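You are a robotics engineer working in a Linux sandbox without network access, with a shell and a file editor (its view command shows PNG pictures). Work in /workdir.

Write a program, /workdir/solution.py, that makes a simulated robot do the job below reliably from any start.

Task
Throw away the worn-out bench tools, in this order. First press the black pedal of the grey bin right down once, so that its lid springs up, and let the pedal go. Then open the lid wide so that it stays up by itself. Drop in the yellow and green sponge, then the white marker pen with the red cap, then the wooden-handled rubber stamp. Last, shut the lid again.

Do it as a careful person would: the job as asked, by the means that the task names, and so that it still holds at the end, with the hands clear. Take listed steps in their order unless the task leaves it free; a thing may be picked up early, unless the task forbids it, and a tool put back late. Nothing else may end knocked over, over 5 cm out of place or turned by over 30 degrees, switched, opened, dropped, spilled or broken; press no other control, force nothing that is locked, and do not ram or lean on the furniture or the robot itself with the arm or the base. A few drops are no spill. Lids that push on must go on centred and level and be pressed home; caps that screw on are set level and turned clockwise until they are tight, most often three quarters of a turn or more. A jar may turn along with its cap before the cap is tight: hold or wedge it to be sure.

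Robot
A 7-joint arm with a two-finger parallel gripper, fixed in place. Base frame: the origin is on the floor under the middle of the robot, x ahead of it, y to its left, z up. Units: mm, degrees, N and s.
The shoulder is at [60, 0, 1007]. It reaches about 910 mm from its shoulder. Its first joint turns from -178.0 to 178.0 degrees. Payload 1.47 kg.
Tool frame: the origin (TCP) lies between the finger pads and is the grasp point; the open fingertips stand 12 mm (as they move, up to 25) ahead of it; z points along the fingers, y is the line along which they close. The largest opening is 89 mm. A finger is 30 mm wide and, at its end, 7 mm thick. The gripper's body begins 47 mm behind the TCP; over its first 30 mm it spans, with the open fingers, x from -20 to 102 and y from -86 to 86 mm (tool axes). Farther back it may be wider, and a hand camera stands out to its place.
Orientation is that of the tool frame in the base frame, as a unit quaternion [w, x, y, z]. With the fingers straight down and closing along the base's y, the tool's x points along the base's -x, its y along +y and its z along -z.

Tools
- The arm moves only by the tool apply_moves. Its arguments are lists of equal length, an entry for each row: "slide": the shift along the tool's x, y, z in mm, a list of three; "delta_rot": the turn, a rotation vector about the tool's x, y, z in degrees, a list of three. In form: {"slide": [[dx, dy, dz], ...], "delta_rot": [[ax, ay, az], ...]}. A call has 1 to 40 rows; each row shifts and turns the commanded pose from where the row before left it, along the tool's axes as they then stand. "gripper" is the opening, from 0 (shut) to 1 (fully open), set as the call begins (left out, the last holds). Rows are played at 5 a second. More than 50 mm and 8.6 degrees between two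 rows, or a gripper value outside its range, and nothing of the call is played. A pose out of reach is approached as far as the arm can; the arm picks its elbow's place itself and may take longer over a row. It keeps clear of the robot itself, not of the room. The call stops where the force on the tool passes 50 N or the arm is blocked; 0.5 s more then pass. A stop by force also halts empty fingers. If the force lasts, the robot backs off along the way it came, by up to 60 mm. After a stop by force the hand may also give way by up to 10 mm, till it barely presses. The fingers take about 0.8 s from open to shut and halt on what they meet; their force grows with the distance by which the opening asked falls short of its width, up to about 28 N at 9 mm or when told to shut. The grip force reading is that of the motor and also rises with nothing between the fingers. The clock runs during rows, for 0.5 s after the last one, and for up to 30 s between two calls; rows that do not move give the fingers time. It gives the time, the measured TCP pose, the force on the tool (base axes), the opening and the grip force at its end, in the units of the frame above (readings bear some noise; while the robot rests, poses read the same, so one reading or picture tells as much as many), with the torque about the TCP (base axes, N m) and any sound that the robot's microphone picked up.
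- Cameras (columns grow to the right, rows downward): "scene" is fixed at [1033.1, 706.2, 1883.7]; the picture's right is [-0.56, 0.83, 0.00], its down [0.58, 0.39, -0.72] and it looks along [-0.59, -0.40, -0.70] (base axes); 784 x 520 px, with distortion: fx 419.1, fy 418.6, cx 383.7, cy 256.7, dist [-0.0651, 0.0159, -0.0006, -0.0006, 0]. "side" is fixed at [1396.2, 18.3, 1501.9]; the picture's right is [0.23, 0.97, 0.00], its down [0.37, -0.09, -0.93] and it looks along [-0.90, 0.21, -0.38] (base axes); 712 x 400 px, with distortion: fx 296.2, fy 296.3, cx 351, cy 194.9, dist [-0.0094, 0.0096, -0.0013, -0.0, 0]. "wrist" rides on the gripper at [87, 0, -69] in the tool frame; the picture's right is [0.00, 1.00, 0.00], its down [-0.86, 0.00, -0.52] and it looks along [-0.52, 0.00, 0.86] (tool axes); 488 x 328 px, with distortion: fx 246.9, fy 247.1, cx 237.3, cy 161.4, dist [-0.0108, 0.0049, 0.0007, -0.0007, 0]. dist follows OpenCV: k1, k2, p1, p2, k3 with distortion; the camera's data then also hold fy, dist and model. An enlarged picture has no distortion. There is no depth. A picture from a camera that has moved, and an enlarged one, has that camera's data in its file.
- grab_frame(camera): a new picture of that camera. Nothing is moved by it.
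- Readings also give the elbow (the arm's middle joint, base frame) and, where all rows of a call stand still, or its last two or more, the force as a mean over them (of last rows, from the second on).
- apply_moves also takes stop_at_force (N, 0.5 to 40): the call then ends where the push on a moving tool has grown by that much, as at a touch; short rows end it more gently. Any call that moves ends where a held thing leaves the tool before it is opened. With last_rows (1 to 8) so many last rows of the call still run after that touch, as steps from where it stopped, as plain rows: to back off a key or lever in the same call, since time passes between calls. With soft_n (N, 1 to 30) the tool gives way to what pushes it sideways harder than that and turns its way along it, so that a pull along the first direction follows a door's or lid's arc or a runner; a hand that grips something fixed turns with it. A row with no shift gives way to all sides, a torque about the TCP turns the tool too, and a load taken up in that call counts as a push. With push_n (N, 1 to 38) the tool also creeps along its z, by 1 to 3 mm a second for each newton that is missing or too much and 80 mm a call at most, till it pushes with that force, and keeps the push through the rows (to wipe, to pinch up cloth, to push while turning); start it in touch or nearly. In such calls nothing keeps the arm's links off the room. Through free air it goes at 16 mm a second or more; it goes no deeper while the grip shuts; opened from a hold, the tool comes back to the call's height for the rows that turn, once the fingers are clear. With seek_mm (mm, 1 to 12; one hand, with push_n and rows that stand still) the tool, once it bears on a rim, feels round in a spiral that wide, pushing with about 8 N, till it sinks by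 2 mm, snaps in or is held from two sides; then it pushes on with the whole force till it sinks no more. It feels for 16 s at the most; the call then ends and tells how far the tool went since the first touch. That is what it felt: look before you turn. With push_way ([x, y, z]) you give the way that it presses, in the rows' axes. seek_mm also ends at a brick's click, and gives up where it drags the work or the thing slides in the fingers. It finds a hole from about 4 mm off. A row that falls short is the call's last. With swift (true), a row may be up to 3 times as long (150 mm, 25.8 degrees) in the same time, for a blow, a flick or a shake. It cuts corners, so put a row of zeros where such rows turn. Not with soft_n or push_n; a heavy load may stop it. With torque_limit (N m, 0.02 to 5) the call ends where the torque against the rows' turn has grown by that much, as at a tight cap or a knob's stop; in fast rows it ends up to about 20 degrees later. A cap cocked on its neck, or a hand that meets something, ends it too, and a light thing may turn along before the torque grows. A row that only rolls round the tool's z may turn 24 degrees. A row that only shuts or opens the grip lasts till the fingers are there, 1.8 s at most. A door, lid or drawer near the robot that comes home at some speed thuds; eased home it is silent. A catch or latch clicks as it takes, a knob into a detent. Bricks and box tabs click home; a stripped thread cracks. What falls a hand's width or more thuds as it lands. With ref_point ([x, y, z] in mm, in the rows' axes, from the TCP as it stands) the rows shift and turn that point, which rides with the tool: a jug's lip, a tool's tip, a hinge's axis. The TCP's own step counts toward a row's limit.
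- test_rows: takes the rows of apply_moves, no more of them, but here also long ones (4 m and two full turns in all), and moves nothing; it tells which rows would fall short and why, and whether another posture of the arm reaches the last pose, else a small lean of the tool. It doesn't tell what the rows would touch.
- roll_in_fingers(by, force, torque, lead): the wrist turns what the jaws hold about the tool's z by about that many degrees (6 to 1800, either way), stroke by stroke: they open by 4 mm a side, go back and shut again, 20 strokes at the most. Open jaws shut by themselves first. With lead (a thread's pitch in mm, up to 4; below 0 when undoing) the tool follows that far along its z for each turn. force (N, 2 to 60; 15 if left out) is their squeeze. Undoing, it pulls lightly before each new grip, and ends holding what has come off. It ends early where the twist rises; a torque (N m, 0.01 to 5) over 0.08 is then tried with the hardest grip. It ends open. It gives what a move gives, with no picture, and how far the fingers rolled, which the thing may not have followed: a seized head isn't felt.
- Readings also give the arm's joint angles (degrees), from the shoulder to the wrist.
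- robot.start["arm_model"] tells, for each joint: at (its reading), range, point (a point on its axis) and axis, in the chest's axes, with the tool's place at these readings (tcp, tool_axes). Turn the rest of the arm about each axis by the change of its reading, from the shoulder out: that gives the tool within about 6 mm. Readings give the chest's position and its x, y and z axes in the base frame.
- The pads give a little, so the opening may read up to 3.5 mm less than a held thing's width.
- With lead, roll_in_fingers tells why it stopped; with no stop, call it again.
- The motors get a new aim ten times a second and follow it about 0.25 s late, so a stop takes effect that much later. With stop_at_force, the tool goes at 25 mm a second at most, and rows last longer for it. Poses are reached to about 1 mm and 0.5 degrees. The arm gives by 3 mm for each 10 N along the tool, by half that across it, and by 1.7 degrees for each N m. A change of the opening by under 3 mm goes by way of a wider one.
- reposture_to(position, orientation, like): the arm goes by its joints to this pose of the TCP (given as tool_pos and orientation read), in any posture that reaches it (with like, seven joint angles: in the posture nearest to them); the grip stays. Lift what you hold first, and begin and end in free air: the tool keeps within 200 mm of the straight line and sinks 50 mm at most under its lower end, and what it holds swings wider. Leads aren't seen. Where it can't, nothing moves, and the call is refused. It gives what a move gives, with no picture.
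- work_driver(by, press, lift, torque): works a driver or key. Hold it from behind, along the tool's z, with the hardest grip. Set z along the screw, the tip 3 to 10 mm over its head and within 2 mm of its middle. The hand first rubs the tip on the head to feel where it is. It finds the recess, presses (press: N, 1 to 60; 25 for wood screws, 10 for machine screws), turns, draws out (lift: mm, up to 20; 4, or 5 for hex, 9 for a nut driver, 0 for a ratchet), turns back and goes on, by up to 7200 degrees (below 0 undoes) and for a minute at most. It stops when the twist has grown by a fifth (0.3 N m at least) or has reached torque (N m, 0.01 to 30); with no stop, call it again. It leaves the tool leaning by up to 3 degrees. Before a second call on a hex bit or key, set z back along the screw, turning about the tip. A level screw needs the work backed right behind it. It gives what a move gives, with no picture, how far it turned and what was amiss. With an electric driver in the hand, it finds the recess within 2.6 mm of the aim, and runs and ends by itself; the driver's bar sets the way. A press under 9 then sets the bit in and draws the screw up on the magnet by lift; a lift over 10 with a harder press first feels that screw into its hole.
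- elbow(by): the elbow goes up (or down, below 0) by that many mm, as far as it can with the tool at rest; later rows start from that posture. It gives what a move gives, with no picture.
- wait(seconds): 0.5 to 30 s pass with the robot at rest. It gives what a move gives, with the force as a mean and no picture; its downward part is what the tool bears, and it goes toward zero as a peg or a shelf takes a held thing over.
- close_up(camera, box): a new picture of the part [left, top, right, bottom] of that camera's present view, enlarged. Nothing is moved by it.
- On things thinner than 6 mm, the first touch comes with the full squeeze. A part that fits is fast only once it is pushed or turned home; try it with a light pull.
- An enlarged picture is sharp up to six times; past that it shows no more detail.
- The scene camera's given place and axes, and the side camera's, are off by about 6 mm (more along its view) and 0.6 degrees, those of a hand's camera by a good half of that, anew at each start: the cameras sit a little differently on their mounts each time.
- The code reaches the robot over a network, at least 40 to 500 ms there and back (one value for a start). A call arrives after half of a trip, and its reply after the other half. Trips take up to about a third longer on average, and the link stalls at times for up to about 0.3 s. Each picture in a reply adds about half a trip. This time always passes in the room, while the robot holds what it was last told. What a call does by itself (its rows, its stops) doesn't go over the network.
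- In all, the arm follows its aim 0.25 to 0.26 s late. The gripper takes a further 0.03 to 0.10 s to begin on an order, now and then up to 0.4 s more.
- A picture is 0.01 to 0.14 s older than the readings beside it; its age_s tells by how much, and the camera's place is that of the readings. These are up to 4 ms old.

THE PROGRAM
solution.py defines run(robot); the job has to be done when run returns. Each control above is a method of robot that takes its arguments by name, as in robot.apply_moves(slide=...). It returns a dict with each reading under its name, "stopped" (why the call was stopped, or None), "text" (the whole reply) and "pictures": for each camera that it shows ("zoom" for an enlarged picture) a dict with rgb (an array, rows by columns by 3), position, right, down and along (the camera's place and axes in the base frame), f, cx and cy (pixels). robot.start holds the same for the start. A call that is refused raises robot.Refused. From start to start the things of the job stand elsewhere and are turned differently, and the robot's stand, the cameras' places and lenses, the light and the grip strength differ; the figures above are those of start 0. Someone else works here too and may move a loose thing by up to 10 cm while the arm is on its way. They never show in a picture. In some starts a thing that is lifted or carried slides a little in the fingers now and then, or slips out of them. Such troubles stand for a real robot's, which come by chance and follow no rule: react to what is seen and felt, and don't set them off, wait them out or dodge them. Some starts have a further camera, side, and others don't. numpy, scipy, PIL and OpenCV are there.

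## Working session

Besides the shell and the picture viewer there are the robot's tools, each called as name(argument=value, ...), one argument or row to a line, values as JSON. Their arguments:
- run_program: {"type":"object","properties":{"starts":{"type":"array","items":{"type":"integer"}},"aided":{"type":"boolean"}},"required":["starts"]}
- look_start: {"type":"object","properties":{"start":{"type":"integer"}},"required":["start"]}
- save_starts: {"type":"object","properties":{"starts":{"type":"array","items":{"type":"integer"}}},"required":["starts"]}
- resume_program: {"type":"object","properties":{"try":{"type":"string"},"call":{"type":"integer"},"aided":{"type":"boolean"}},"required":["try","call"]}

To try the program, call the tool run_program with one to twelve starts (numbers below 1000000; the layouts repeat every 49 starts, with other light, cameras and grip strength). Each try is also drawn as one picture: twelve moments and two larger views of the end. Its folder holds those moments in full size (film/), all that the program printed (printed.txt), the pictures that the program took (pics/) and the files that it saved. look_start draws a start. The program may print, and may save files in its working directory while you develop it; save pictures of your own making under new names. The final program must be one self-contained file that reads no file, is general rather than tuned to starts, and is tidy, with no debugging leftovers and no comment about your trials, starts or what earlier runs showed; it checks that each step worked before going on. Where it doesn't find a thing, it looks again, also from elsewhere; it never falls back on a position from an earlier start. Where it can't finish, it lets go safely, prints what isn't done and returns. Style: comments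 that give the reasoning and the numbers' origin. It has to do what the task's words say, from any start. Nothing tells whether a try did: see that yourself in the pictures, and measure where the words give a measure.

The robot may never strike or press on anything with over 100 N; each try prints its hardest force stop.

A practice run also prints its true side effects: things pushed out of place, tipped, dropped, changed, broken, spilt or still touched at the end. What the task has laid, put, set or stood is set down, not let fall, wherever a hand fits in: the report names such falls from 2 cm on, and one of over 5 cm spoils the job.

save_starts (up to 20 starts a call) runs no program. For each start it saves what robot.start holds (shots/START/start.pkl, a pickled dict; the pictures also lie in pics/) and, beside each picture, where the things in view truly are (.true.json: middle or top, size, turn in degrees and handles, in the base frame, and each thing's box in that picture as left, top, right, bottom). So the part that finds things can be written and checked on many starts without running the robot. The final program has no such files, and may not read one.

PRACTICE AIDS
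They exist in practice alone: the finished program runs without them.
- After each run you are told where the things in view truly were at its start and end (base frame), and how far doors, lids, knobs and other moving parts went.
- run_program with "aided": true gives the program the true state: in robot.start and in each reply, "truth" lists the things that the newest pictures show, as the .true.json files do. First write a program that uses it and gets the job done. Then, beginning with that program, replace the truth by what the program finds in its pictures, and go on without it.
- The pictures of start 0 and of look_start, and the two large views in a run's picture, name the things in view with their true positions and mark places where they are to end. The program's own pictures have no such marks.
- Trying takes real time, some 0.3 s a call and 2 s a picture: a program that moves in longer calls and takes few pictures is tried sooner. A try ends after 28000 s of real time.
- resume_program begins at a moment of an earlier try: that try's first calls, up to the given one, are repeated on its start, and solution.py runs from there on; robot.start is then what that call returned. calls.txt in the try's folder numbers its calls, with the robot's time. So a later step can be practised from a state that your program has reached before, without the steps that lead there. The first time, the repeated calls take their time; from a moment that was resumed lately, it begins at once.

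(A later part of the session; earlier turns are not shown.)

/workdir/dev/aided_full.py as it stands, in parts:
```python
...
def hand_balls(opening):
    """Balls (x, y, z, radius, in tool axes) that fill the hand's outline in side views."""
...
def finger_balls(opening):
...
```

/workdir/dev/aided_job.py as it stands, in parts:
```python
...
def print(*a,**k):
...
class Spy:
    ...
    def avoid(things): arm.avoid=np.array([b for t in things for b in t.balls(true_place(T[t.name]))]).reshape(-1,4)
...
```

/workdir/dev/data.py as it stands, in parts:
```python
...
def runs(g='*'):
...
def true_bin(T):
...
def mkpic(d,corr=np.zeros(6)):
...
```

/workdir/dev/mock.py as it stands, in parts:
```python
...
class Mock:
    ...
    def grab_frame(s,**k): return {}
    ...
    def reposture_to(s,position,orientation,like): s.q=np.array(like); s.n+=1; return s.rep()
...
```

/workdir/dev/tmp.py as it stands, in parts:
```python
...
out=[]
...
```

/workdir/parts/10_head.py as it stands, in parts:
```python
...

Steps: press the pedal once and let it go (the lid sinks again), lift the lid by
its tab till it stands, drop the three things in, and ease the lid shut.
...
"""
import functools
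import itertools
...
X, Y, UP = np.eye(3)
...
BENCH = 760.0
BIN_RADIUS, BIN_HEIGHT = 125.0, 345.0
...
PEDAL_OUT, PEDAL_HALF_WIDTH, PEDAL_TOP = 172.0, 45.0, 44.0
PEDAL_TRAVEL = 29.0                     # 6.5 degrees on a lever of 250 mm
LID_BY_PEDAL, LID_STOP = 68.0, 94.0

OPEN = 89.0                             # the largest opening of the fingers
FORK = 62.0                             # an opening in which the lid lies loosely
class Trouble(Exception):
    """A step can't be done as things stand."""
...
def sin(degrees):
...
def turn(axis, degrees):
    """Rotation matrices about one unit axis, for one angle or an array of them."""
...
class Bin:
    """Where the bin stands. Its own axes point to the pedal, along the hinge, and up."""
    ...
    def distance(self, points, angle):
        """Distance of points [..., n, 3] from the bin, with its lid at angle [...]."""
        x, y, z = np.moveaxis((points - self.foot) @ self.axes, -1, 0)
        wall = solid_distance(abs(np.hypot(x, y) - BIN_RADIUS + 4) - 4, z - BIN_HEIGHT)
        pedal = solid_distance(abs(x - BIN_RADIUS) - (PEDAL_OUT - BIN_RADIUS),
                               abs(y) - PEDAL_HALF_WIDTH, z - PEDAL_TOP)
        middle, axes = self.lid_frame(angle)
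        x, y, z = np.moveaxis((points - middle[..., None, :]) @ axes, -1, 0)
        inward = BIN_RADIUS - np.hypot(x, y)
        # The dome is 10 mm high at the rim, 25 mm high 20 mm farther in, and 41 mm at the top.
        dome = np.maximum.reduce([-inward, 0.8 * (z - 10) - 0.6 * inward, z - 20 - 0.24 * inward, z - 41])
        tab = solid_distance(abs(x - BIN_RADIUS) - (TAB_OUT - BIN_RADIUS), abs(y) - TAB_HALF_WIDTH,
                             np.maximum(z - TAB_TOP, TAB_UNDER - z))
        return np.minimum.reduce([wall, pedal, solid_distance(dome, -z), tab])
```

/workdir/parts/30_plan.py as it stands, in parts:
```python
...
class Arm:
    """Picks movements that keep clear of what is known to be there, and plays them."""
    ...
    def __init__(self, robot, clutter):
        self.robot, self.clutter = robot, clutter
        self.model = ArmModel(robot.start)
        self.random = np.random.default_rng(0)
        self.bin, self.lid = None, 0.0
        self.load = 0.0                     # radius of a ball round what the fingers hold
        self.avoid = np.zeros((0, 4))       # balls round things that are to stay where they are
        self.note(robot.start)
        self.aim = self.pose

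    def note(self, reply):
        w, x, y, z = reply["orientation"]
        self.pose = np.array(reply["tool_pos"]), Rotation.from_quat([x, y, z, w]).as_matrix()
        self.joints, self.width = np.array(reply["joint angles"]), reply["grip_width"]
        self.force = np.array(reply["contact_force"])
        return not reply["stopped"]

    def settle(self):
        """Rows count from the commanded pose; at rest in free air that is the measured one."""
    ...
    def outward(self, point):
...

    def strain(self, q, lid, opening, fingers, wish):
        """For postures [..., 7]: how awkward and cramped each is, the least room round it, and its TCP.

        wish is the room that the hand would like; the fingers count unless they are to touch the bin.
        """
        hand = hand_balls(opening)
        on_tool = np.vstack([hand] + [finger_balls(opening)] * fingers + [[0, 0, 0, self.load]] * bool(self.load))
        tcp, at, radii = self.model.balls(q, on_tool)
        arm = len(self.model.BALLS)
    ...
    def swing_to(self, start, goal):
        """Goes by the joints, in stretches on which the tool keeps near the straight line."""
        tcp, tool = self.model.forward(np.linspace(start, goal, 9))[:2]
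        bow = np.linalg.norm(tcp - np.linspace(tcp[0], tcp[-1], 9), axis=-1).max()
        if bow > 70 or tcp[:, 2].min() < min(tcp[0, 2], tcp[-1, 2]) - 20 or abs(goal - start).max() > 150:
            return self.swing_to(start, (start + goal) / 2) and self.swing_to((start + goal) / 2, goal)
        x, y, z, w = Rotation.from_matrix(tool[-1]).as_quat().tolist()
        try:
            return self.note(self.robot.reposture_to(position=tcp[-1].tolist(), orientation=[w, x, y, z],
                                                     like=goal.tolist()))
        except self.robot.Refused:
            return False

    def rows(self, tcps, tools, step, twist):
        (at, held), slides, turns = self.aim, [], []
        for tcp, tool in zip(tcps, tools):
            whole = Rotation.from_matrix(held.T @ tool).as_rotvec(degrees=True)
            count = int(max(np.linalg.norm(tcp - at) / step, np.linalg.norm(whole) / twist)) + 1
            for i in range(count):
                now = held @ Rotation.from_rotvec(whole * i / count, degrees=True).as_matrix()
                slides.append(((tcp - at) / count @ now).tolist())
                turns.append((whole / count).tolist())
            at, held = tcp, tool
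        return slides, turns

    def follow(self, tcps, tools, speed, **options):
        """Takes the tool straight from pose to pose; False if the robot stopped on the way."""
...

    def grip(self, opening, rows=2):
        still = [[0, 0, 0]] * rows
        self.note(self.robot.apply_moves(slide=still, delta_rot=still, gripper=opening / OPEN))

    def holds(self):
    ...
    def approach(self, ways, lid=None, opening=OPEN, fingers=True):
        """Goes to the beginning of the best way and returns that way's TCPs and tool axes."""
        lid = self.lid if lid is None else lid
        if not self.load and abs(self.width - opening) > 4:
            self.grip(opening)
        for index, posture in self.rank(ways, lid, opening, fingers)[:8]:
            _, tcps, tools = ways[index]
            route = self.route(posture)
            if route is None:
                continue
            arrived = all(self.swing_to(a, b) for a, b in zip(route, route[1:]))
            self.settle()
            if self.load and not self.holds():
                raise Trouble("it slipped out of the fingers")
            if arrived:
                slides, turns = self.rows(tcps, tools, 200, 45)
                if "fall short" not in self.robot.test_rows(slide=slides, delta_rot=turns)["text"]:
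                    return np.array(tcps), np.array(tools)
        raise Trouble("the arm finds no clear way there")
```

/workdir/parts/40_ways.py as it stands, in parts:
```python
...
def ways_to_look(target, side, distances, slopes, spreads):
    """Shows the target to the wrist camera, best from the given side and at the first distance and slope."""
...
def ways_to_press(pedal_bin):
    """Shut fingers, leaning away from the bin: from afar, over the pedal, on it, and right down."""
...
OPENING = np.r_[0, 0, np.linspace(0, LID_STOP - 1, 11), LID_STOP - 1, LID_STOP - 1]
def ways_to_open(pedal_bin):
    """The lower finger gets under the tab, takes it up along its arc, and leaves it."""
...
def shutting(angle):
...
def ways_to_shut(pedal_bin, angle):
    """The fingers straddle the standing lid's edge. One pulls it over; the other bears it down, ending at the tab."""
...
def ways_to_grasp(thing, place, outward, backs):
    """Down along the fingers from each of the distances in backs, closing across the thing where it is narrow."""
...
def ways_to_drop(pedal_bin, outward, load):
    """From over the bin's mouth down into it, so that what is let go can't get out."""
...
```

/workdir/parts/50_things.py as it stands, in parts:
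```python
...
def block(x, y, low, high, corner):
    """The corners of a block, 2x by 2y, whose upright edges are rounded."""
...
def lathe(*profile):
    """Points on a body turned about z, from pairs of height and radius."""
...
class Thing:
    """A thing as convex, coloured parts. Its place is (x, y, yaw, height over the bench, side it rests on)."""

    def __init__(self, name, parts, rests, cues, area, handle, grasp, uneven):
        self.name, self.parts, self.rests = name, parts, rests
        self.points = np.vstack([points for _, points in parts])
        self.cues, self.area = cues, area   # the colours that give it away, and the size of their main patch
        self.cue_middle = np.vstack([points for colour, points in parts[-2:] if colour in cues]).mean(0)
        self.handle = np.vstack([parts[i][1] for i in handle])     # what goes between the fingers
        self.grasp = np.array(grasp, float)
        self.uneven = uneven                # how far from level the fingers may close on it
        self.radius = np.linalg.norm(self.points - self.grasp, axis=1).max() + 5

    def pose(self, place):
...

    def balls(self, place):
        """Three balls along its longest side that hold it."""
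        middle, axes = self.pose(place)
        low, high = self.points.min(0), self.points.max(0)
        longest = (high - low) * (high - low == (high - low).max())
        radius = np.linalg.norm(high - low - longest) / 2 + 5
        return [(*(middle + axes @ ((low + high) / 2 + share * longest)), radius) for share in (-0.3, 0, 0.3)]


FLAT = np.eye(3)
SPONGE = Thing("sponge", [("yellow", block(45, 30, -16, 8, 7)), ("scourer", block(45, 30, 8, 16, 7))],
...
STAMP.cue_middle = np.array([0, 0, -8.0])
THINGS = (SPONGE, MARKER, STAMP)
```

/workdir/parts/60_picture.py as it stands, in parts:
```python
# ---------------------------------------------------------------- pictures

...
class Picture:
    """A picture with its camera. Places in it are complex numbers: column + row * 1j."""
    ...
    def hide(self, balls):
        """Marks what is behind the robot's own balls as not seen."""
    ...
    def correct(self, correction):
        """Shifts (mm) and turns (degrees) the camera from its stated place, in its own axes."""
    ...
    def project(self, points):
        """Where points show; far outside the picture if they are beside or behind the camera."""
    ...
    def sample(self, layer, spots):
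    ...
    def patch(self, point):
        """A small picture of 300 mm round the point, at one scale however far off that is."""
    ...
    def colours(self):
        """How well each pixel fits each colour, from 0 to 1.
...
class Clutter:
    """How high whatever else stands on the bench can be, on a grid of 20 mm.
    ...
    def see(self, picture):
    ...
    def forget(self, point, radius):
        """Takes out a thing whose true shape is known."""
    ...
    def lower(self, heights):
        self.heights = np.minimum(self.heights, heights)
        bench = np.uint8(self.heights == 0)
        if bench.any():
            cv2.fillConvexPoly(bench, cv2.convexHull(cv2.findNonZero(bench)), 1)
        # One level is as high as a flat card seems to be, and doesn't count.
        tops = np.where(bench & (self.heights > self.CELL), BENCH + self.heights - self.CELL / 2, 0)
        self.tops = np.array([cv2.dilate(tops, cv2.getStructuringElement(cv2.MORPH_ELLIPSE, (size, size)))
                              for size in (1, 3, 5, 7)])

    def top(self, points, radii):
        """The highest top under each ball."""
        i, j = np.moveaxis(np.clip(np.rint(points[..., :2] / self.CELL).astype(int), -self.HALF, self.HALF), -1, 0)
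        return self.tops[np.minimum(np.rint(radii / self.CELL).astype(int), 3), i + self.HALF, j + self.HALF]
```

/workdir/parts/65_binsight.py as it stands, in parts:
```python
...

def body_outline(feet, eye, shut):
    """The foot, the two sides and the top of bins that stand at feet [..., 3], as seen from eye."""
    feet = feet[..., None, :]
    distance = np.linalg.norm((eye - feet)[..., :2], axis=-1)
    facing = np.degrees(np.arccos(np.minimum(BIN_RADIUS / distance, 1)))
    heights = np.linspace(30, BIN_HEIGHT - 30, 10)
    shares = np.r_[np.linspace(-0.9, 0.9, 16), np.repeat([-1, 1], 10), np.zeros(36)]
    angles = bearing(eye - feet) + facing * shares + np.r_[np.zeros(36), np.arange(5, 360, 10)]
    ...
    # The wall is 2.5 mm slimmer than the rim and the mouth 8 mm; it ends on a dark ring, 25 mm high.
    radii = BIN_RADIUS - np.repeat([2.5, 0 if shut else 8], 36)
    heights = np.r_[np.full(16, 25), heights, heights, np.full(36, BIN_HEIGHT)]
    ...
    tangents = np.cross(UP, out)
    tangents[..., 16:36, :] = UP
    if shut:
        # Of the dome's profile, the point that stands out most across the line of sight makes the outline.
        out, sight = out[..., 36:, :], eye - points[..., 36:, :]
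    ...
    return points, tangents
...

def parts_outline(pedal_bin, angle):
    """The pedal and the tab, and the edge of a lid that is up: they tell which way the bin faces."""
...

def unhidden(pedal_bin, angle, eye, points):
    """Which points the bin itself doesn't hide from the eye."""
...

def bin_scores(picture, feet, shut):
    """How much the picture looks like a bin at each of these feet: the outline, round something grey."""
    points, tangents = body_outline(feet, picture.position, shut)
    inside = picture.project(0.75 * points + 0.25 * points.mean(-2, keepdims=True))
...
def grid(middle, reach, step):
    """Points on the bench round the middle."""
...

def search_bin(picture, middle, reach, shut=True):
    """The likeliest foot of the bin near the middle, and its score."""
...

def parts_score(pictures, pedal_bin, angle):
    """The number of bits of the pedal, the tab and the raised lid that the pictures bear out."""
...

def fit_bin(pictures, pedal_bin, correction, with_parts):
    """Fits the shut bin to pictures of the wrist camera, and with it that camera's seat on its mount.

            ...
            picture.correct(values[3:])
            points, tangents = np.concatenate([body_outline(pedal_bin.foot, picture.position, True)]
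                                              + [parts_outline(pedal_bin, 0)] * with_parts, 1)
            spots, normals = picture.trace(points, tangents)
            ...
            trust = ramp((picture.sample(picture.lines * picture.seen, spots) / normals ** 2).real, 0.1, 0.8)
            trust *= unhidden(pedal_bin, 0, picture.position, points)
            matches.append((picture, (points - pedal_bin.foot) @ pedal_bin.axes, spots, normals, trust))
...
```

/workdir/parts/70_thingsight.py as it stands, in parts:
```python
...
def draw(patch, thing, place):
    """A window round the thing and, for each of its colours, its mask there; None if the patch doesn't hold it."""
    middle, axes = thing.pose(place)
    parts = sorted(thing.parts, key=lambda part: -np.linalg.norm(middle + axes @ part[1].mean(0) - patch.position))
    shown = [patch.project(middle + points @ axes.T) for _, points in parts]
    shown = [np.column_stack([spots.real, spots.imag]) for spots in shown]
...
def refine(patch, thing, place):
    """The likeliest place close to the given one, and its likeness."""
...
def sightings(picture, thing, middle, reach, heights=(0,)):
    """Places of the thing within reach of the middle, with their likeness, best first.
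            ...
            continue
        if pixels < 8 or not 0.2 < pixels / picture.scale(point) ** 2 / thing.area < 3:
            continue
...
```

View /workdir/dev/m1.png

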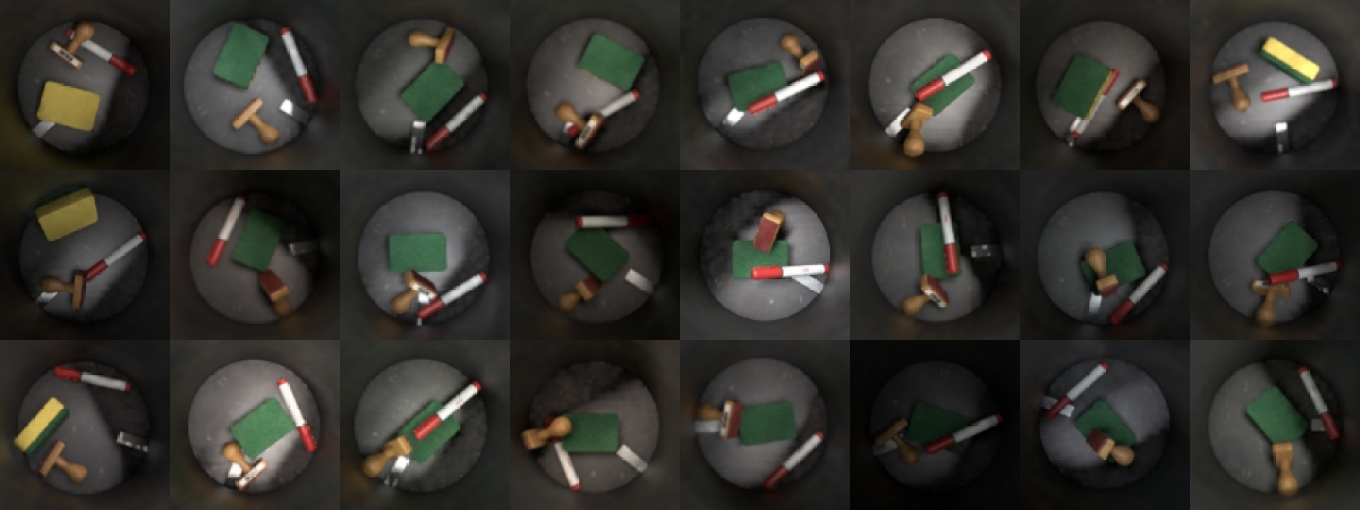

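View /workdir/dev/m2.png

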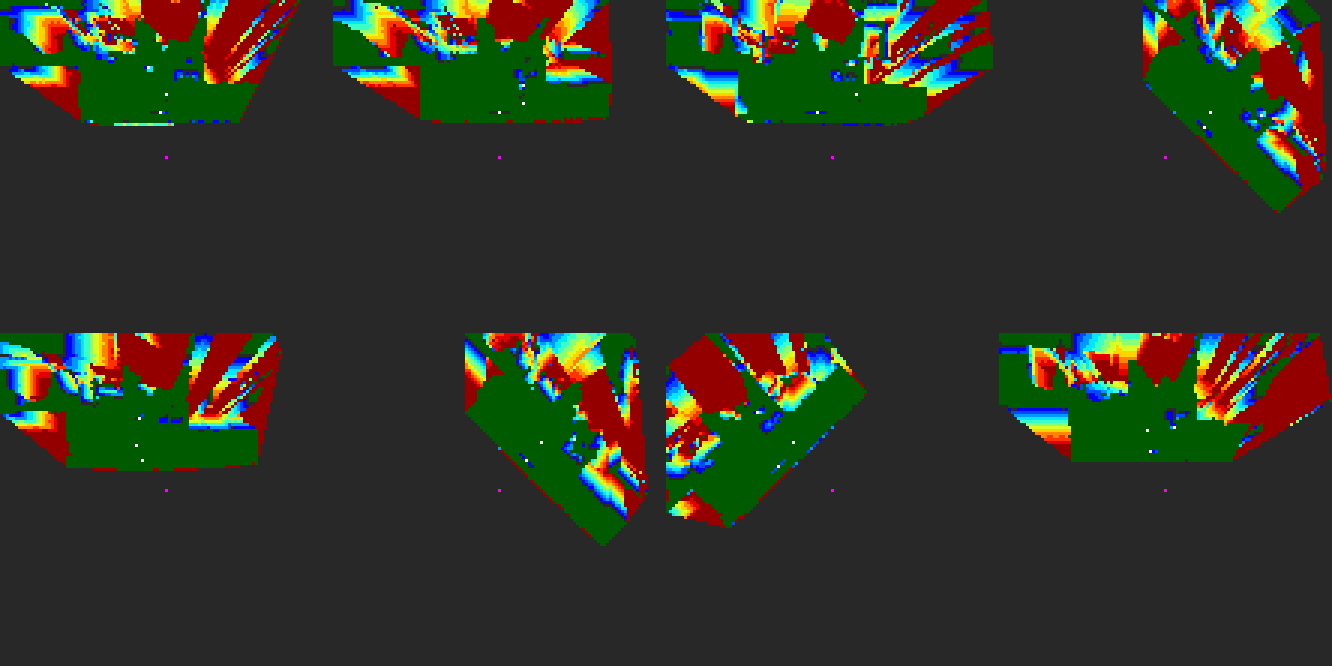

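```bash
cd /workdir && grep -H -B2 -A3 "STOP" runs/*/log.txt | cut -c1-330; ls runs/*/log.txt | wc -l; grep -h "STOP" runs/*/printed.txt | sed 's/\[.*STOP//' | cut -c1-150
```

```text
runs/010_start660/log.txt-   shut repos 204.2 [  42.4  665.8 1435.7] F [0.7, 0.7, -1.3] w 62.1 [88 13  1 56 13 46  3] ('dq', array([-2.8, -0.1,  3.7,  0.1, -1.5,  0. ,  0.7]), array([-0. ,  0. , -0.5]))   -0.0 94.0
runs/010_start660/log.txt-   shut wait 205.3 [  42.5  665.1 1436.2] F [0.0, -0.1, -0.4] w 62.1 [88 12  1 56 13 46  3]    -0.0 94.0
runs/010_start660/log.txt:   shut apply 209.9 [  65.3  692.4 1378. ] F [-0.9, -0.4, 0.6] w 62.1 [84 12  2 67 18 36 -3]  STOP stopped in row 17: the force on the tool changed by as much as was asked; the commanded pose now lies on the row's line, as far along as the tool got  -0.0 94.0
runs/010_start660/log.txt-   shut wait 211.1 [  65.4  692.3 1378.1] F [-0.4, -0.2, 0.2] w 62.1 [84 12  2 67 18 36 -3]    -0.0 94.0
runs/010_start660/log.txt-   shut apply 214.1 [ 158.1  621.3 1354.7] F [-0.1, 0.0, 0.5] w 62.1 [73  0 -1 82 46 46  0]    -0.0 68.6
runs/010_start660/log.txt-   shut apply 219.7 [ 289.4  524.3 1182.5] F [-0.1, -0.5, -1.2] w 62.1 [ 52  21 -15  85  82 104 -19]    -0.0 8.4
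--
runs/010_start911/log.txt-   shut repos 250.4 [ 267.2  563.2 1436.1] F [0.4, 0.1, -0.5] w 61.5 [  71    4   11   64  -44   61 -117] ('dq', array([-11.1,   0.2,  12.3,  -0.5,  -1.2,   0.9,   0.1]), array([ 0. ,  0.4, -0.1]))   -0.0 94.0
runs/010_start911/log.txt-   shut wait 251.7 [ 267.3  562.9 1436.3] F [0.1, -0.5, 0.0] w 61.5 [  71    4   11   64  -44   61 -117]    -0.0 94.0
runs/010_start911/log.txt:   shut apply 256.6 [ 301.2  555.9 1378. ] F [-1.1, -0.3, 0.9] w 61.5 [  66   -2    8   83  -43   46 -113]  STOP stopped in row 17: the force on the tool changed by as much as was asked; the commanded pose now lies on the row's line, as far along as the tool got  0.0 93.6
runs/010_start911/log.txt-   shut wait 257.8 [ 301.   555.9 1378.5] F [0.2, -0.1, 1.1] w 61.5 [  66   -2    8   83  -43   47 -113]    -0.0 93.9
runs/010_start911/log.txt-   shut apply 260.9 [ 283.6  444.3 1360.4] F [0.4, 0.3, 0.3] w 61.5 [ 66 -22   4 100 -29  51 -92]    -0.0 71.3
runs/010_start911/log.txt-   shut apply 266.5 [ 271.2  294.8 1185. ] F [-0.5, -1.6, -0.7] w 62.1 [  84  -65  -30  147   -6   39 -115]    -0.0 9.4
8
   marker_carry repos 127.1  the held thing left the tool; the commanded pose is now the measured one thud -0.0 94.0
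   rubber_at apply 166.1  stopped in row 10: the held thing left the tool; the commanded pose is now the measured one  -0.0 94.0
```

```bash
cd /workdir && cat > dev/t5.py <<'E'
from data import *
import collections
S=collections.defaultdict(list)
for n,D in runs():
    B=true_bin(D[0]['truth']); f0=None
    for d in D:
        if d['cam']!='scene' or d['tag']=='press': continue
        p=mkpic(d); shut=d['truth']['pedal bin lid']['now']<5
        if f0 is None:
            f0,s0=search_bin(p,B.foot,130,True); G=grid([60,0],900,10); G=G[np.linalg.norm(G-f0,axis=1)>100]
            S['start'].append([s0,bin_scores(p,G,False).max(),bin_scores(p,G,True).max(),search_bin(p,B.foot,130,False)[1]-s0]); continue
        f,s=search_bin(p,f0,130,shut); here=bin_scores(p,grid(f0,16,2),shut).max(); s2=search_bin(p,f0,130,not shut)[1]
        G=grid(f,100,10); G=G[np.linalg.norm(G-f,axis=1)>25]; o=bin_scores(p,G,shut)
        S[d['tag']].append([s,s-here,np.linalg.norm(f-f0),s-o.max(),s-s2])
np.set_printoptions(precision=2)
for k,v in S.items():
    v=np.array(v); print(k,len(v),'min',v.min(0),'med',np.median(v,0),'max',v.max(0))
E
cd dev && OMP_NUM_THREADS=1 python t5.py
```

```text
start 24 min [ 0.59  0.15  0.18 -0.31] med [ 0.8   0.26  0.26 -0.2 ] max [ 0.88  0.35  0.37 -0.08]
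open 24 min [0.77 0.   0.   0.27 0.07] med [0.86 0.   2.   0.56 0.18] max [0.92 0.   5.66 0.67 0.25]
sponge_far 24 min [0.77 0.   0.   0.26 0.07] med [0.85 0.   2.   0.55 0.18] max [0.92 0.   5.66 0.66 0.25]
marker_far 26 min [ 0.52  0.    0.    0.18 -0.02] med [0.75 0.   2.   0.5  0.11] max [0.88 0.   6.32 0.6  0.22]
rubber_far 25 min [ 0.51  0.    0.    0.18 -0.02] med [0.75 0.   2.   0.51 0.11] max [0.89 0.   6.32 0.61 0.2 ]
shut 23 min [0.46 0.   0.   0.16 0.1 ] med [0.77 0.   0.   0.5  0.19] max [ 0.88  0.   12.17  0.64  0.28]
marker_carry 2 min [0.83 0.   0.   0.51 0.08] med [0.86 0.   0.   0.56 0.15] max [0.88 0.   0.   0.6  0.22]
rubber_carry 1 min [0.89 0.   0.   0.6  0.18] med [0.89 0.   0.   0.6  0.18] max [0.89 0.   0.   0.6  0.18]
```

```bash
cd /workdir && cp -r parts dev/parts_v1 && python - <<'E'
import re
def sub(f,a,b,n=1):
    s=open(f).read(); assert s.count(a)>=1,(f,a); assert n==0 or s.count(a)==n,(f,a,s.count(a)); open(f,'w').write(s.replace(a,b))
f='parts/10_head.py'
sub(f,'''        """Distance of points [..., n, 3] from the bin, with its lid at angle [...]."""
''','''        """Distance of points [..., n, 3] from the bin, with its lid at angle [...]; None if that isn't known."""
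        if angle is None:
            return np.minimum(self.distance(points, 0), self.distance(points, LID_STOP))
''')
sub(f,'''OPEN = 89.0 ''','''REACH = 910.0                           # of the arm, from its shoulder
OPEN = 89.0 ''')
f='parts/30_plan.py'
sub(f,'''        self.bin, self.lid = None, 0.0
''','''        self.bin = Bin(5 * REACH, 0, 180)   # out of the way until it is found
        self.lid = 0.0                      # the lid's angle; None while it isn't known
        self.way = None                     # TCPs and tool axes of the movement in hand
        self.sounds = ""
''')
sub(f,'''        self.force = np.array(reply["contact_force"])
''','''        self.force = np.array(reply["contact_force"])
        self.sounds += str(reply.get("heard", ""))
''')
sub(f,'''    def strain(self,''','''    def own_balls(self):
        """Balls (x, y, z, radius) round the arm and the hand as they stand."""
        _, at, radii = self.model.balls(self.joints, np.vstack([hand_balls(self.width), finger_balls(self.width)]))
        return np.column_stack([at, radii])

    def strain(self,''')
s=open(f).read()
a=s.index('        if bow > 70'); b=s.index('    def rows(')
s=s[:a]+'''        sag, span = min(tcp[0, 2], tcp[-1, 2]) - tcp[:, 2].min(), abs(goal - start).max()
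        if bow < 70 and sag < 20 and span < 150:
            x, y, z, w = Rotation.from_matrix(tool[-1]).as_quat().tolist()
            try:
                return self.note(self.robot.reposture_to(position=tcp[-1].tolist(), orientation=[w, x, y, z],
                                                         like=goal.tolist()))
            except self.robot.Refused:
                if span < 25:       # so short a stretch can be felt along in rows, with the elbow still on course
                    self.settle()
                    return self.follow(tcp[1:], tool[1:], 25, stop_at_force=5)
        return self.swing_to(start, (start + goal) / 2) and self.swing_to((start + goal) / 2, goal)

'''+s[b:]
a=s.index('    def grip(')
s=s[:a]+'''    def along(self, poses, speed, **options):
        """Follows a slice of the way in hand. A touch in the last 10 mm is the goal itself."""
        tcps, tools = (column[poses] for column in self.way)
        if not self.follow(tcps, tools, speed, **options) and np.linalg.norm(self.pose[0] - tcps[-1]) > 10:
            self.back_out()
            raise Trouble("the hand was stopped on its way")

    def back_out(self):
        """Retraces the way in hand, from the stretch that the tool is on."""
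        tcps, tools = self.way
        off = np.linalg.norm(tcps - self.pose[0], axis=-1)
        passed = np.argmin(off[:-1] + off[1:] - np.linalg.norm(np.diff(tcps, axis=0), axis=-1))
        self.follow(tcps[passed::-1], tools[passed::-1], 70)

'''+s[a:]
s=s.replace('''"""Goes to the beginning of the best way and returns that way's TCPs and tool axes."""''','''"""Goes to the beginning of the best way, which becomes the way in hand."""''')
s=s.replace('''                    return np.array(tcps), np.array(tools)
''','''                    self.way = np.array(tcps), np.array(tools)
                    return
''').replace('[:8]:','[:12]:')
open(f,'w').write(s)

f='parts/50_things.py'
s=open(f).read()
s=s.replace('def __init__(self, name, parts, rests, cues, area, handle, grasp, uneven):','def __init__(self, name, parts, rests, cues, cue_area, cue_height, handle, grasp_height, uneven):')
a=s.index('        self.cues, self.area'); b=s.index('        self.uneven')
s=s[:a]+'''        # The colours that give it away, and the size and the middle of their main blot.
        self.cues, self.cue_area, self.cue_middle = cues, cue_area, cue_height * UP
        self.handle = np.vstack([parts[i][1] for i in handle])     # what goes between the fingers
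        self.grasp = grasp_height * UP
'''+s[b:]
a=s.index('FLAT = np.eye(3)'); b=s.index('THINGS = ')
s=s[:a]+'''# Sizes as measured in rectified pictures. A thing that has slipped may rest on any of its sides.
FLAT = np.eye(3)
SPONGE = Thing("sponge",
               parts=[("yellow", block(45, 30, -16, 8, 7)), ("scourer", block(45, 30, 8, 16, 7))],
               rests=[FLAT, turn(X, 180), turn(X, 90), turn(Y, 90)],
               cues=("yellow", "scourer"), cue_area=5400, cue_height=4, handle=(0, 1), grasp_height=0, uneven=14)
MARKER = Thing("marker pen",
               parts=[("red", lathe((-67.5, 8), (-61, 8))), ("white", lathe((-61, 8.5), (18, 8.5))),
                      ("red", lathe((19, 9.3), (67.5, 8.7)))],
               rests=[turn(Y, 90)],
               cues=("red",), cue_area=850, cue_height=43, handle=(0, 1, 2), grasp_height=0, uneven=9)
STAMP = Thing("rubber stamp",
              parts=[("wood", block(31, 16, -35, -17, 2)), ("wood", lathe((-17, 7.5), (10, 8.5))),
                     ("wood", lathe((5, 8), (14, 14), (23, 16), (31, 14), (37, 8), (39, 0)))],
              rests=[FLAT, turn(X, 90), turn(Y, 110)],
              cues=("wood",), cue_area=2400, cue_height=-8, handle=(1, 2), grasp_height=22, uneven=25)
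'''+s[b:]
s=s.replace('''    def balls(self, place):''','''    def grasp_point(self, place):
        middle, axes = self.pose(place)
        return middle + axes @ self.grasp

    def balls(self, place):''')
open(f,'w').write(s)
sub('parts/70_thingsight.py','thing.area','thing.cue_area')
sub('parts/40_ways.py','''    middle, axes = thing.pose(place)
    point = middle + axes @ thing.grasp
''','''    point, axes = thing.grasp_point(place), thing.pose(place)[1]
''')
f='parts/60_picture.py'
sub(f,'''        # One level is as high as a flat card seems to be, and doesn't count.
        tops = np.where(bench & (self.heights > self.CELL), BENCH + self.heights - self.CELL / 2, 0)
''','''        # The bench's own edge doesn't count, nor does one level: a flat card seems to be that high.
        stands = cv2.erode(bench, np.ones((5, 5))) & (self.heights > self.CELL)
        tops = np.where(stands, BENCH + self.heights - self.CELL / 2, 0)
''')
sub(f,'''    def top(self, points, radii):''','''    def near_bench(self, point):
        return (np.linalg.norm((self.cells[self.heights == 0] - point)[:, :2], axis=-1) < 150).any()

    def top(self, points, radii):''')
f='parts/65_binsight.py'
sub(f,'def body_outline(feet, eye, shut):','def body_outline(feet, eye, angle):')
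sub(f,'[2.5, 0 if shut else 8]','[2.5, 8 if angle else 0]')
sub(f,'    if shut:\n','    if not angle:\n')
sub(f,'def bin_scores(picture, feet, shut):','def bin_scores(picture, feet, angle):')
sub(f,'body_outline(feet, picture.position, shut)','body_outline(feet, picture.position, angle)')
s=open(f).read()
a=s.index('def search_bin'); b=s.index('def parts_score')
s=s[:a]+'''def search_bin(picture, middle, reach):
    """The likeliest foot of the bin near the middle, its lid's angle (shut or standing), and its score."""
    found = []
    for angle in (0, LID_STOP):
        feet = grid(middle, reach, 10)
        feet = grid(feet[bin_scores(picture, feet, angle).argmax()], 14, 2)
        scores = bin_scores(picture, feet, angle)
        found.append((feet[scores.argmax()], angle, scores.max()))
    return max(found, key=lambda sighting: sighting[2])


'''+s[b:]
s=s.replace('def fit_bin(pictures, pedal_bin, correction, with_parts):','def fit_bin(pictures, pedal_bin, angle, correction, with_parts):').replace('Fits the shut bin','Fits the bin')
s=s.replace('picture.position, True)]','picture.position, angle)]').replace('parts_outline(pedal_bin, 0)','parts_outline(pedal_bin, angle)').replace('unhidden(pedal_bin, 0,','unhidden(pedal_bin, angle,')
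open(f,'w').write(s)
E
cat > parts/80_job.py <<'E'
# ---------------------------------------------------------------- the job

# Scores that count as seen. The bin scores 0.5 or more, other things under 0.4. A thing's likeness is over
# 0.75 for the wrist camera and over 0.6 for the far, fixed ones; look-alikes stay under 0.65 and 0.55.
BIN_SEEN, THING_SEEN_NEAR, THING_SEEN_FAR = 0.42, 0.68, 0.57
ATTEMPTS = 7


class Job:
    """The steps of the job. Each looks or feels whether it worked, and raises Trouble if it didn't."""

    def __init__(self, robot):
        self.robot, self.clutter = robot, Clutter()
        self.arm = Arm(robot, self.clutter)
        self.fixed = sorted(set(robot.start["pictures"]) - {"wrist"})
        self.correction = np.zeros(6)       # of the wrist camera's seat on its mount
        self.bin_known = False
        self.watch = None                   # a fixed camera that sees the bin, and where it sees its foot
        self.places = {}                    # where things were last seen on the bench
        self.handled, self.released = set(), set()
        self.way_back = None                # to where the thing in the fingers was picked up
        for camera, data in robot.start["pictures"].items():
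            self.develop(camera, data)

    # ------------------------------------------------------------ looking

    def develop(self, camera, data):
        picture = Picture(data)
        if camera == "wrist":
            picture.correct(self.correction)
        picture.hide(self.arm.own_balls())
        self.clutter.see(picture)
        return picture

    def take(self, camera="wrist"):
        return self.develop(camera, self.robot.grab_frame(camera=camera)["pictures"][camera])

    def approach(self, ways, *how, target=None):
        """Goes to the beginning of the best way, clear of all the things but the target."""
        self.arm.avoid = [ball for thing, place in self.places.items() if thing is not target
                          for ball in thing.balls(place)]
        if not self.bin_known:      # a fixed camera may misplace it by some 40 mm
            self.arm.avoid.append((*(self.arm.bin.mouth - 100 * UP), np.hypot(BIN_RADIUS, 100) + 40))
        self.arm.approach(ways, *how)

    def look(self, ways, target=None):
        self.approach(ways, target=target)
        return self.take()

    def views(self, near):
        """Cameras and their pictures: the fixed ones, then the wrist's from all over the bench, nearest first."""
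        for camera in self.fixed:
            yield camera, self.take(camera)
        # From 520 mm the wrist camera covers 600 mm or more, so each spot shows from several sides.
        spots = grid(self.arm.model.shoulder + self.arm.random.uniform(-100, 100, 3), 840, 280)
        spots[:, 2] = near[2]
        for spot in sorted(filter(self.clutter.near_bench, spots), key=lambda spot: np.linalg.norm(spot - near)):
            with contextlib.suppress(Trouble):
                yield "wrist", self.look(ways_to_look(spot, -self.arm.outward(spot), (520, 440), (85, 70, 55),
                                                      (0, -45, 45)))

    def sight(self, camera, picture, thing):
        """Notes where the picture shows the thing outside the bin, and tells if it does."""
        heights = (0, 12, 24, 36) if thing in self.handled else (0,)     # it may have fallen on something
        found = sightings(picture, thing, self.arm.model.shoulder, REACH, heights)
        if thing in self.places:
            found.append(refine(picture.patch(thing.pose(self.places[thing])[0]), thing, self.places[thing]))
        least = THING_SEEN_NEAR if camera == "wrist" else THING_SEEN_FAR
        found = [(place, score) for place, score in found
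                 if score > least and np.linalg.norm(place[:2] - self.arm.bin.foot[:2]) > BIN_RADIUS]
        if found:
            self.places[thing] = max(found, key=lambda sighting: sighting[1])[0]
            for *middle, radius in thing.balls(self.places[thing]):
                self.clutter.forget(middle, radius + Clutter.CELL)
        return bool(found)

    # ------------------------------------------------------------ the bin

    def find_bin(self):
        """Makes sure that the bin's place is known, and notes the things that show meanwhile."""
        if self.bin_known:
            return
        shoulder = self.arm.model.shoulder
        for camera, picture in self.views(shoulder):
            foot, _, score = search_bin(picture, shoulder, REACH)
            close_ups = self.measure_bin(foot) if score > BIN_SEEN else []
            if close_ups:
                self.bin_known, self.watch = True, (camera, foot) if camera in self.fixed else None
                for thing in set(THINGS) - self.handled:
                    if not any(self.sight("wrist", close_up, thing) for close_up in close_ups):
                        self.sight(camera, picture, thing)
                return
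        raise Trouble("the bin isn't to be seen")

    def measure_bin(self, foot):
        """Measures the bin in three wrist pictures and returns them; none if they don't bear it out."""
        arm = self.arm
        arm.bin = Bin(*foot[:2], arm.bin.place[2])
        pictures = [self.look(ways_to_look(arm.bin.mouth - 40 * UP, -arm.outward(foot), (380, 320), (55, 45, 65),
                                           (0, -25, 25, -50, 50)))]
        foot, lid, score = search_bin(pictures[0], foot, 130)
        if score < BIN_SEEN:
            return []
        body, correction = fit_bin(pictures, Bin(*foot[:2], 0), lid, self.correction, False)
        arm.lid, arm.bin = lid, max((Bin(*body.foot[:2], yaw) for yaw in range(0, 360, 2)),
                                    key=lambda turned: parts_score(pictures, turned, lid))
        for side in (25, -25):
            ways = ways_to_look(arm.bin.mouth - 70 * UP + 70 * arm.bin.front, turn(UP, side) @ arm.bin.front,
                                (340, 290, 240), (50, 40, 60, 70), range(-60, 61, 20))
            # The hand is best rolled the other way round than it was for the last picture.
            pictures.append(self.look([(dislike + 1.5 * tools[0][:, 1] @ arm.pose[1][:, 1], tcps, tools)
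                                       for dislike, tcps, tools in ways]))
            arm.bin, correction = fit_bin(pictures, arm.bin, lid, correction, True)
        # Of the 32 bits of the pedal and the tab, a picture shows 15 or more, and up to 11 by chance.
        if parts_score(pictures, arm.bin, lid) < 11 * len(pictures):
            return []
        self.correction = correction
        self.clutter.forget(arm.bin.foot, PEDAL_OUT + 1.5 * Clutter.CELL)
        return pictures

    @contextlib.contextmanager
    def at_bin(self, ways, *how):
        """Begins a movement at the bin, if that still stands where it did. After trouble it is measured anew."""
        self.approach(ways, *how)
        self.bin_known = False
        if self.watch:
            camera, mark = self.watch
            foot, _, score = search_bin(self.take(camera), mark, 130)
            # The same camera finds an unmoved bin again within 12 mm, even behind the arm.
            if score > BIN_SEEN and np.linalg.norm(foot - mark) > 18:
                raise Trouble("the bin has been moved")
        yield self.arm.way
        self.bin_known = True

    def look_at_lid(self):
        """The lid's angle as seen from in front. Left to itself, it is either shut or stands nearly upright."""
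        arm, pedal_bin = self.arm, self.arm.bin
        arm.lid = None
        picture = self.look(ways_to_look(pedal_bin.mouth + 70 * UP - 60 * pedal_bin.front, pedal_bin.front,
                                         (400, 340, 290), (40, 30, 50, 60), range(-50, 51, 25)))
        shut, standing = (bin_scores(picture, pedal_bin.foot, angle) for angle in (0, LID_STOP))
        if max(shut, standing) < BIN_SEEN:
            self.bin_known = False
            self.find_bin()
        elif shut > standing:
            arm.lid = 0
        else:
            # The angle is good to 3 degrees, so a lid that seems to be that near its stop is at it.
            angle = max(range(60, 101), key=lambda trial: parts_score([picture], pedal_bin, trial))
            arm.lid = LID_STOP if angle > LID_STOP - 6 else angle
        return arm.lid

    def press_pedal(self):
        arm = self.arm
        with self.at_bin(ways_to_press(arm.bin), np.array([0, 0, 0, LID_BY_PEDAL]), 0, False) as (tcps, tools):
            arm.along(np.s_[:2], 25, stop_at_force=5)
            _, over, on, down = tcps
            # The arm gives by 3 mm for 10 N. The pedal takes under 15 N on its way, so 19 N means its stop.
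            arm.sounds = ""
            arm.follow([on, down - 7 * UP], tools[:2], 15, stop_at_force=35)
            for _ in range(5):
                if arm.force[2] < 19:
                    arm.follow([arm.aim[0] - 3 * UP], tools[:1], 8)
            pressed = "click" in arm.sounds or (arm.force[2] >= 19 and abs(arm.pose[0][2] - down[2]) < 7)
            # The lid sinks as the pedal rises, and slowest where it comes home.
            for tcp, speed in ((on - 6 * UP, 12), (on + 3 * UP, 1.5), (over, 30), (tcps[0], 100)):
                arm.follow([tcp], tools[:1], speed)
            if not pressed:
                raise Trouble("the pedal didn't go right down")

    def open_lid(self):
        arm = self.arm
        if self.look_at_lid() > LID_STANDS:
            return
        with self.at_bin(ways_to_open(arm.bin), OPENING, FORK, False):
            arm.lid = None
            arm.along(np.s_[:2], 25, stop_at_force=5)
            arm.along(np.s_[2:-3], 70)
            arm.along(np.s_[-3:-2], 25)
            arm.along(np.s_[-2:], 70)
        if self.look_at_lid() <= LID_STANDS:
            self.bin_known = False
            raise Trouble("the lid doesn't stay up")

    def shut_lid(self):
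        arm = self.arm
        if arm.lid:
            with self.at_bin(ways_to_shut(arm.bin, arm.lid), shutting(arm.lid), FORK, False):
                arm.lid = None
                arm.along(np.s_[:2], 25, stop_at_force=8)
                arm.along(np.s_[2:-3], 60)
                arm.along(np.s_[-3:-1], 9)      # eased home, it doesn't thud
                arm.along(np.s_[-1:], 80)
        if self.look_at_lid():
            self.bin_known = False
            raise Trouble("the lid is still up")

    # ------------------------------------------------------------ the things

    def hover(self, thing, backs):
        """Takes the hand over the thing's noted place, and tells if the thing shows from there."""
        place = self.places[thing]
        ways = ways_to_grasp(thing, place, self.arm.outward(thing.grasp_point(place)), backs)
        return self.sight("wrist", self.look(ways, thing), thing)

    def find(self, thing):
        """Looks for the thing until the wrist camera shows it from close by, and tells if it does."""
        def confirmed():
            with contextlib.suppress(Trouble):
                if self.hover(thing, (200, 120)):
                    return True
            del self.places[thing]
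            return False

        near = thing.grasp_point(self.places[thing]) if thing in self.places else self.arm.bin.foot
        return (thing in self.places and confirmed()) or any(
            self.sight(camera, picture, thing) and confirmed() for camera, picture in self.views(near))

    def pick_up(self, thing):
        arm, planned = self.arm, self.places[thing]
        if not self.hover(thing, (90, 0)) or thing.moved(planned, self.places[thing]):
            raise Trouble("it isn't where it was seen")
        place = self.places[thing]
        tcps, tools = arm.way
        tcps += thing.grasp_point(place) - thing.grasp_point(planned)
        arm.along(np.s_[:], 25, stop_at_force=6)
        # It may have been moved even now. Between the fingers, its likeness is 0.55 or more.
        now, score = refine(self.take().patch(thing.pose(place)[0]), thing, place)
        if score < 0.4 or thing.moved(place, now):
            arm.back_out()
            raise Trouble("it isn't between the fingers")
        self.handled.add(thing)
        del self.places[thing]
        lift = [arm.aim[0], arm.aim[0] + 25 * UP, tcps[0] + 50 * UP]
        arm.grip(0, 8)
        arm.load, self.way_back = thing.radius, (0, lift[::-1], [tools[0]] * 3)
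        if not (arm.holds() and arm.follow(lift[1:], tools, 80) and arm.holds()):
            self.let_go()
            arm.follow(lift[-1:], tools[:1], 80)
            raise Trouble("the fingers didn't keep hold of it")

    def let_go(self):
        """Sets what the fingers still hold back where it lay."""
        arm = self.arm
        if arm.load and arm.holds():
            self.approach([self.way_back])
            arm.follow(*arm.way, 25, stop_at_force=4)
            arm.grip(OPEN, 6)
            arm.back_out()
        arm.load = 0

    def in_bin(self, thing):
        """Looks into the bin for the thing's colours."""
        foot = self.arm.bin.foot
        picture = self.look(ways_to_look(foot, -self.arm.outward(foot), (480, 530), (85, 80, 75), (0, -45, 45)))
        # No bench shows in there, so any green is the scourer. Things lie about 45 mm over the bench.
        cues = sum(picture.colours["green" if cue == "scourer" else cue] for cue in thing.cues)
        area = 4 * picture.sample(cues * picture.seen, picture.project(grid(foot, 115, 2) + 45 * UP)).sum()
        # A thing shows 0.4 of its blot or more; the other things add under 0.2.
        return area > 0.3 * thing.cue_area

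    def throw_away(self, thing):
        arm = self.arm
        if not arm.lid:
            self.open_lid()
        if thing in self.handled and self.in_bin(thing):      # it may have slipped over the mouth
            return
        if not self.find(thing):
            if thing in self.released:      # let go inside the bin and nowhere outside: it lies under the others
                return
            raise Trouble("it isn't to be seen")
        self.pick_up(thing)
        with self.at_bin(ways_to_drop(arm.bin, arm.outward(arm.bin.foot), thing.radius)):
            arm.along(np.s_[:], 25, stop_at_force=6)
            if arm.holds():
                self.released.add(thing)
            arm.grip(OPEN, 6)
            arm.load = 0
            arm.back_out()
        if not self.in_bin(thing):
            raise Trouble("it isn't to be seen in the bin")

    # ------------------------------------------------------------ the whole

    def steps(self):
        return [("press the pedal", self.press_pedal), ("open the lid", self.open_lid),
                *((f"drop in the {thing.name}", functools.partial(self.throw_away, thing)) for thing in THINGS),
                ("shut the lid", self.shut_lid)]

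    def insist(self, step):
        """Tries a step until it works; returns the last trouble if it never does."""
        for _ in range(ATTEMPTS):
            try:
                self.let_go()
                self.find_bin()
                step()
                return None
            except (Trouble, self.robot.Refused) as trouble:
                last = trouble
        with contextlib.suppress(Trouble, self.robot.Refused):
            self.let_go()
        return last


def run(robot):
    job = Job(robot)
    steps = job.steps()
    for done, (name, step) in enumerate(steps):
        trouble = job.insist(step)
        if trouble:
            print(f"Couldn't {name}: {trouble}. Not done: {', '.join(left for left, _ in steps[done:])}.")
            return
    print("Done: the three things are in the bin and its lid is shut.")
E
python - <<'E'
def sub(f,a,b):
    s=open(f).read(); assert s.count(a)==1,(f,a,s.count(a)); open(f,'w').write(s.replace(a,b))
sub('parts/10_head.py','import functools','import contextlib\nimport functools')
sub('parts/10_head.py','LID_BY_PEDAL, LID_STOP = 68.0, 94.0','LID_BY_PEDAL, LID_STANDS, LID_STOP = 68.0, 80.0, 94.0')
sub('parts/30_plan.py','self.avoid = np.zeros((0, 4))       #','self.avoid = []                     #')
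sub('parts/50_things.py','''    def balls(self, place):''','''    def moved(self, before, after):
        """Whether two places differ by more than two sightings of the same one do (6 mm, a few degrees)."""
        shift = np.linalg.norm((self.grasp_point(after) - self.grasp_point(before))[:2])
        return shift > 12 or abs(sin(after[2] - before[2])) > sin(15) or after[4] != before[4]

    def balls(self, place):''')
E
grep -h PRESS runs/010*/log.txt | head -20; grep -h "press apply" runs/010_start610/log.txt | cut -c1-150
```

```text
PRESS [-0.3  1.3 -1.6] [-3.2 -0.3  7.5]
PRESS 0 [-0.2  1.4 -2.2] [-4.4 -3.2 12.4]
PRESS 1 [-0.2  1.3 -2.4] [-5.  -4.2 17.8]
PRESS 2 [-0.1  1.3 -2.5] [-8.1 -8.2 23. ]
PRESS [-0.6  1.1 -2.2] [-0.8 -2.2  8.4]
PRESS 0 [-0.6  1.1 -2.4] [-2.  -5.  13.6]
PRESS 1 [-0.5  1.1 -2.6] [-3.1 -7.1 17.2]
PRESS 2 [-0.4  1.1 -2.8] [ -3.9 -10.2  24.2]
PRESS [-0.2  0.6 -2.3] [-2.  -1.7  8.1]
PRESS 0 [-0.1  0.6 -2.5] [-2.7 -3.3 14.7]
PRESS 1 [ 0.   0.6 -2.8] [-4.8 -5.7 20.8]
PRESS [ 0.6  0.  -2.5] [-0.5 -3.5 12.3]
PRESS 0 [ 0.6  0.  -2.7] [-1.4 -6.1 16. ]
PRESS 1 [ 0.5  0.  -2.9] [-3.1 -8.8 22.3]
PRESS [ 1.3  1.2 -2.4] [-3.2 -2.9 12. ]
PRESS 0 [ 1.3  1.1 -2.7] [-3.  -3.4 15.9]
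PRESS 1 [ 1.4  1.  -2.9] [-6.5 -6.5 23.8]
PRESS [ 1.1 -1.  -2.5] [-2.5 -1.6  8.2]
PRESS 0 [ 1.1 -1.1 -2.7] [-2.3 -2.3 13.2]
PRESS 1 [ 1.1 -1.1 -2.9] [-6.  -5.3 21.4]
   press apply 14.5 [ 454.7  392.3 1229.6] F [0.2, 0.3, 0.5] w 0.1 [ 34  17  -1  55  26  99 108]    -0.0 -0.0
   press apply 19.6 [469.1 468.2 846.9] F [-0.7, 0.3, 0.7] w 0.1 [ 33  42   3  82  40  68 150]    -0.0 -0.0
   press apply 25.2 [468.4 469.8 796.5] F [-3.2, -0.3, 7.5] w 0.1 [ 33  47   4  82  41  64 148]   click 6.5 68.1
   press apply 26.2 [468.5 469.9 795.9] F [-4.4, -3.2, 12.4] w 0.1 [ 33  47   4  82  41  64 148]    6.5 68.2
   press apply 27.2 [468.5 469.8 795.7] F [-5.0, -4.2, 17.8] w 0.1 [ 33  47   4  82  41  64 147]    6.5 68.2
   press apply 28.2 [468.6 469.8 795.6] F [-8.1, -8.2, 23.0] w 0.1 [ 33  47   4  82  41  64 147]    6.5 68.3
   press apply 32.5 [470.  468.4 825.4] F [-1.1, -2.3, 4.5] w 0.1 [ 33  44   3  82  40  66 150]   thud 0.0 -0.0
   press apply 39.3 [469.5 469.3 830.9] F [-0.2, -0.9, -1.0] w 0.1 [ 33  43   3  82  40  67 150]    -0.0 -0.0
   press apply 40.5 [468.6 468.8 847.1] F [0.4, -0.2, -0.1] w 0.1 [ 33  41   3  82  40  68 151]    -0.0 -0.0
   press apply 42.3 [527.  410.7 916.6] F [-0.5, 0.3, 0.2] w 0.1 [ 27  41   1  71  37  82 153]    -0.0 -0.0
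```

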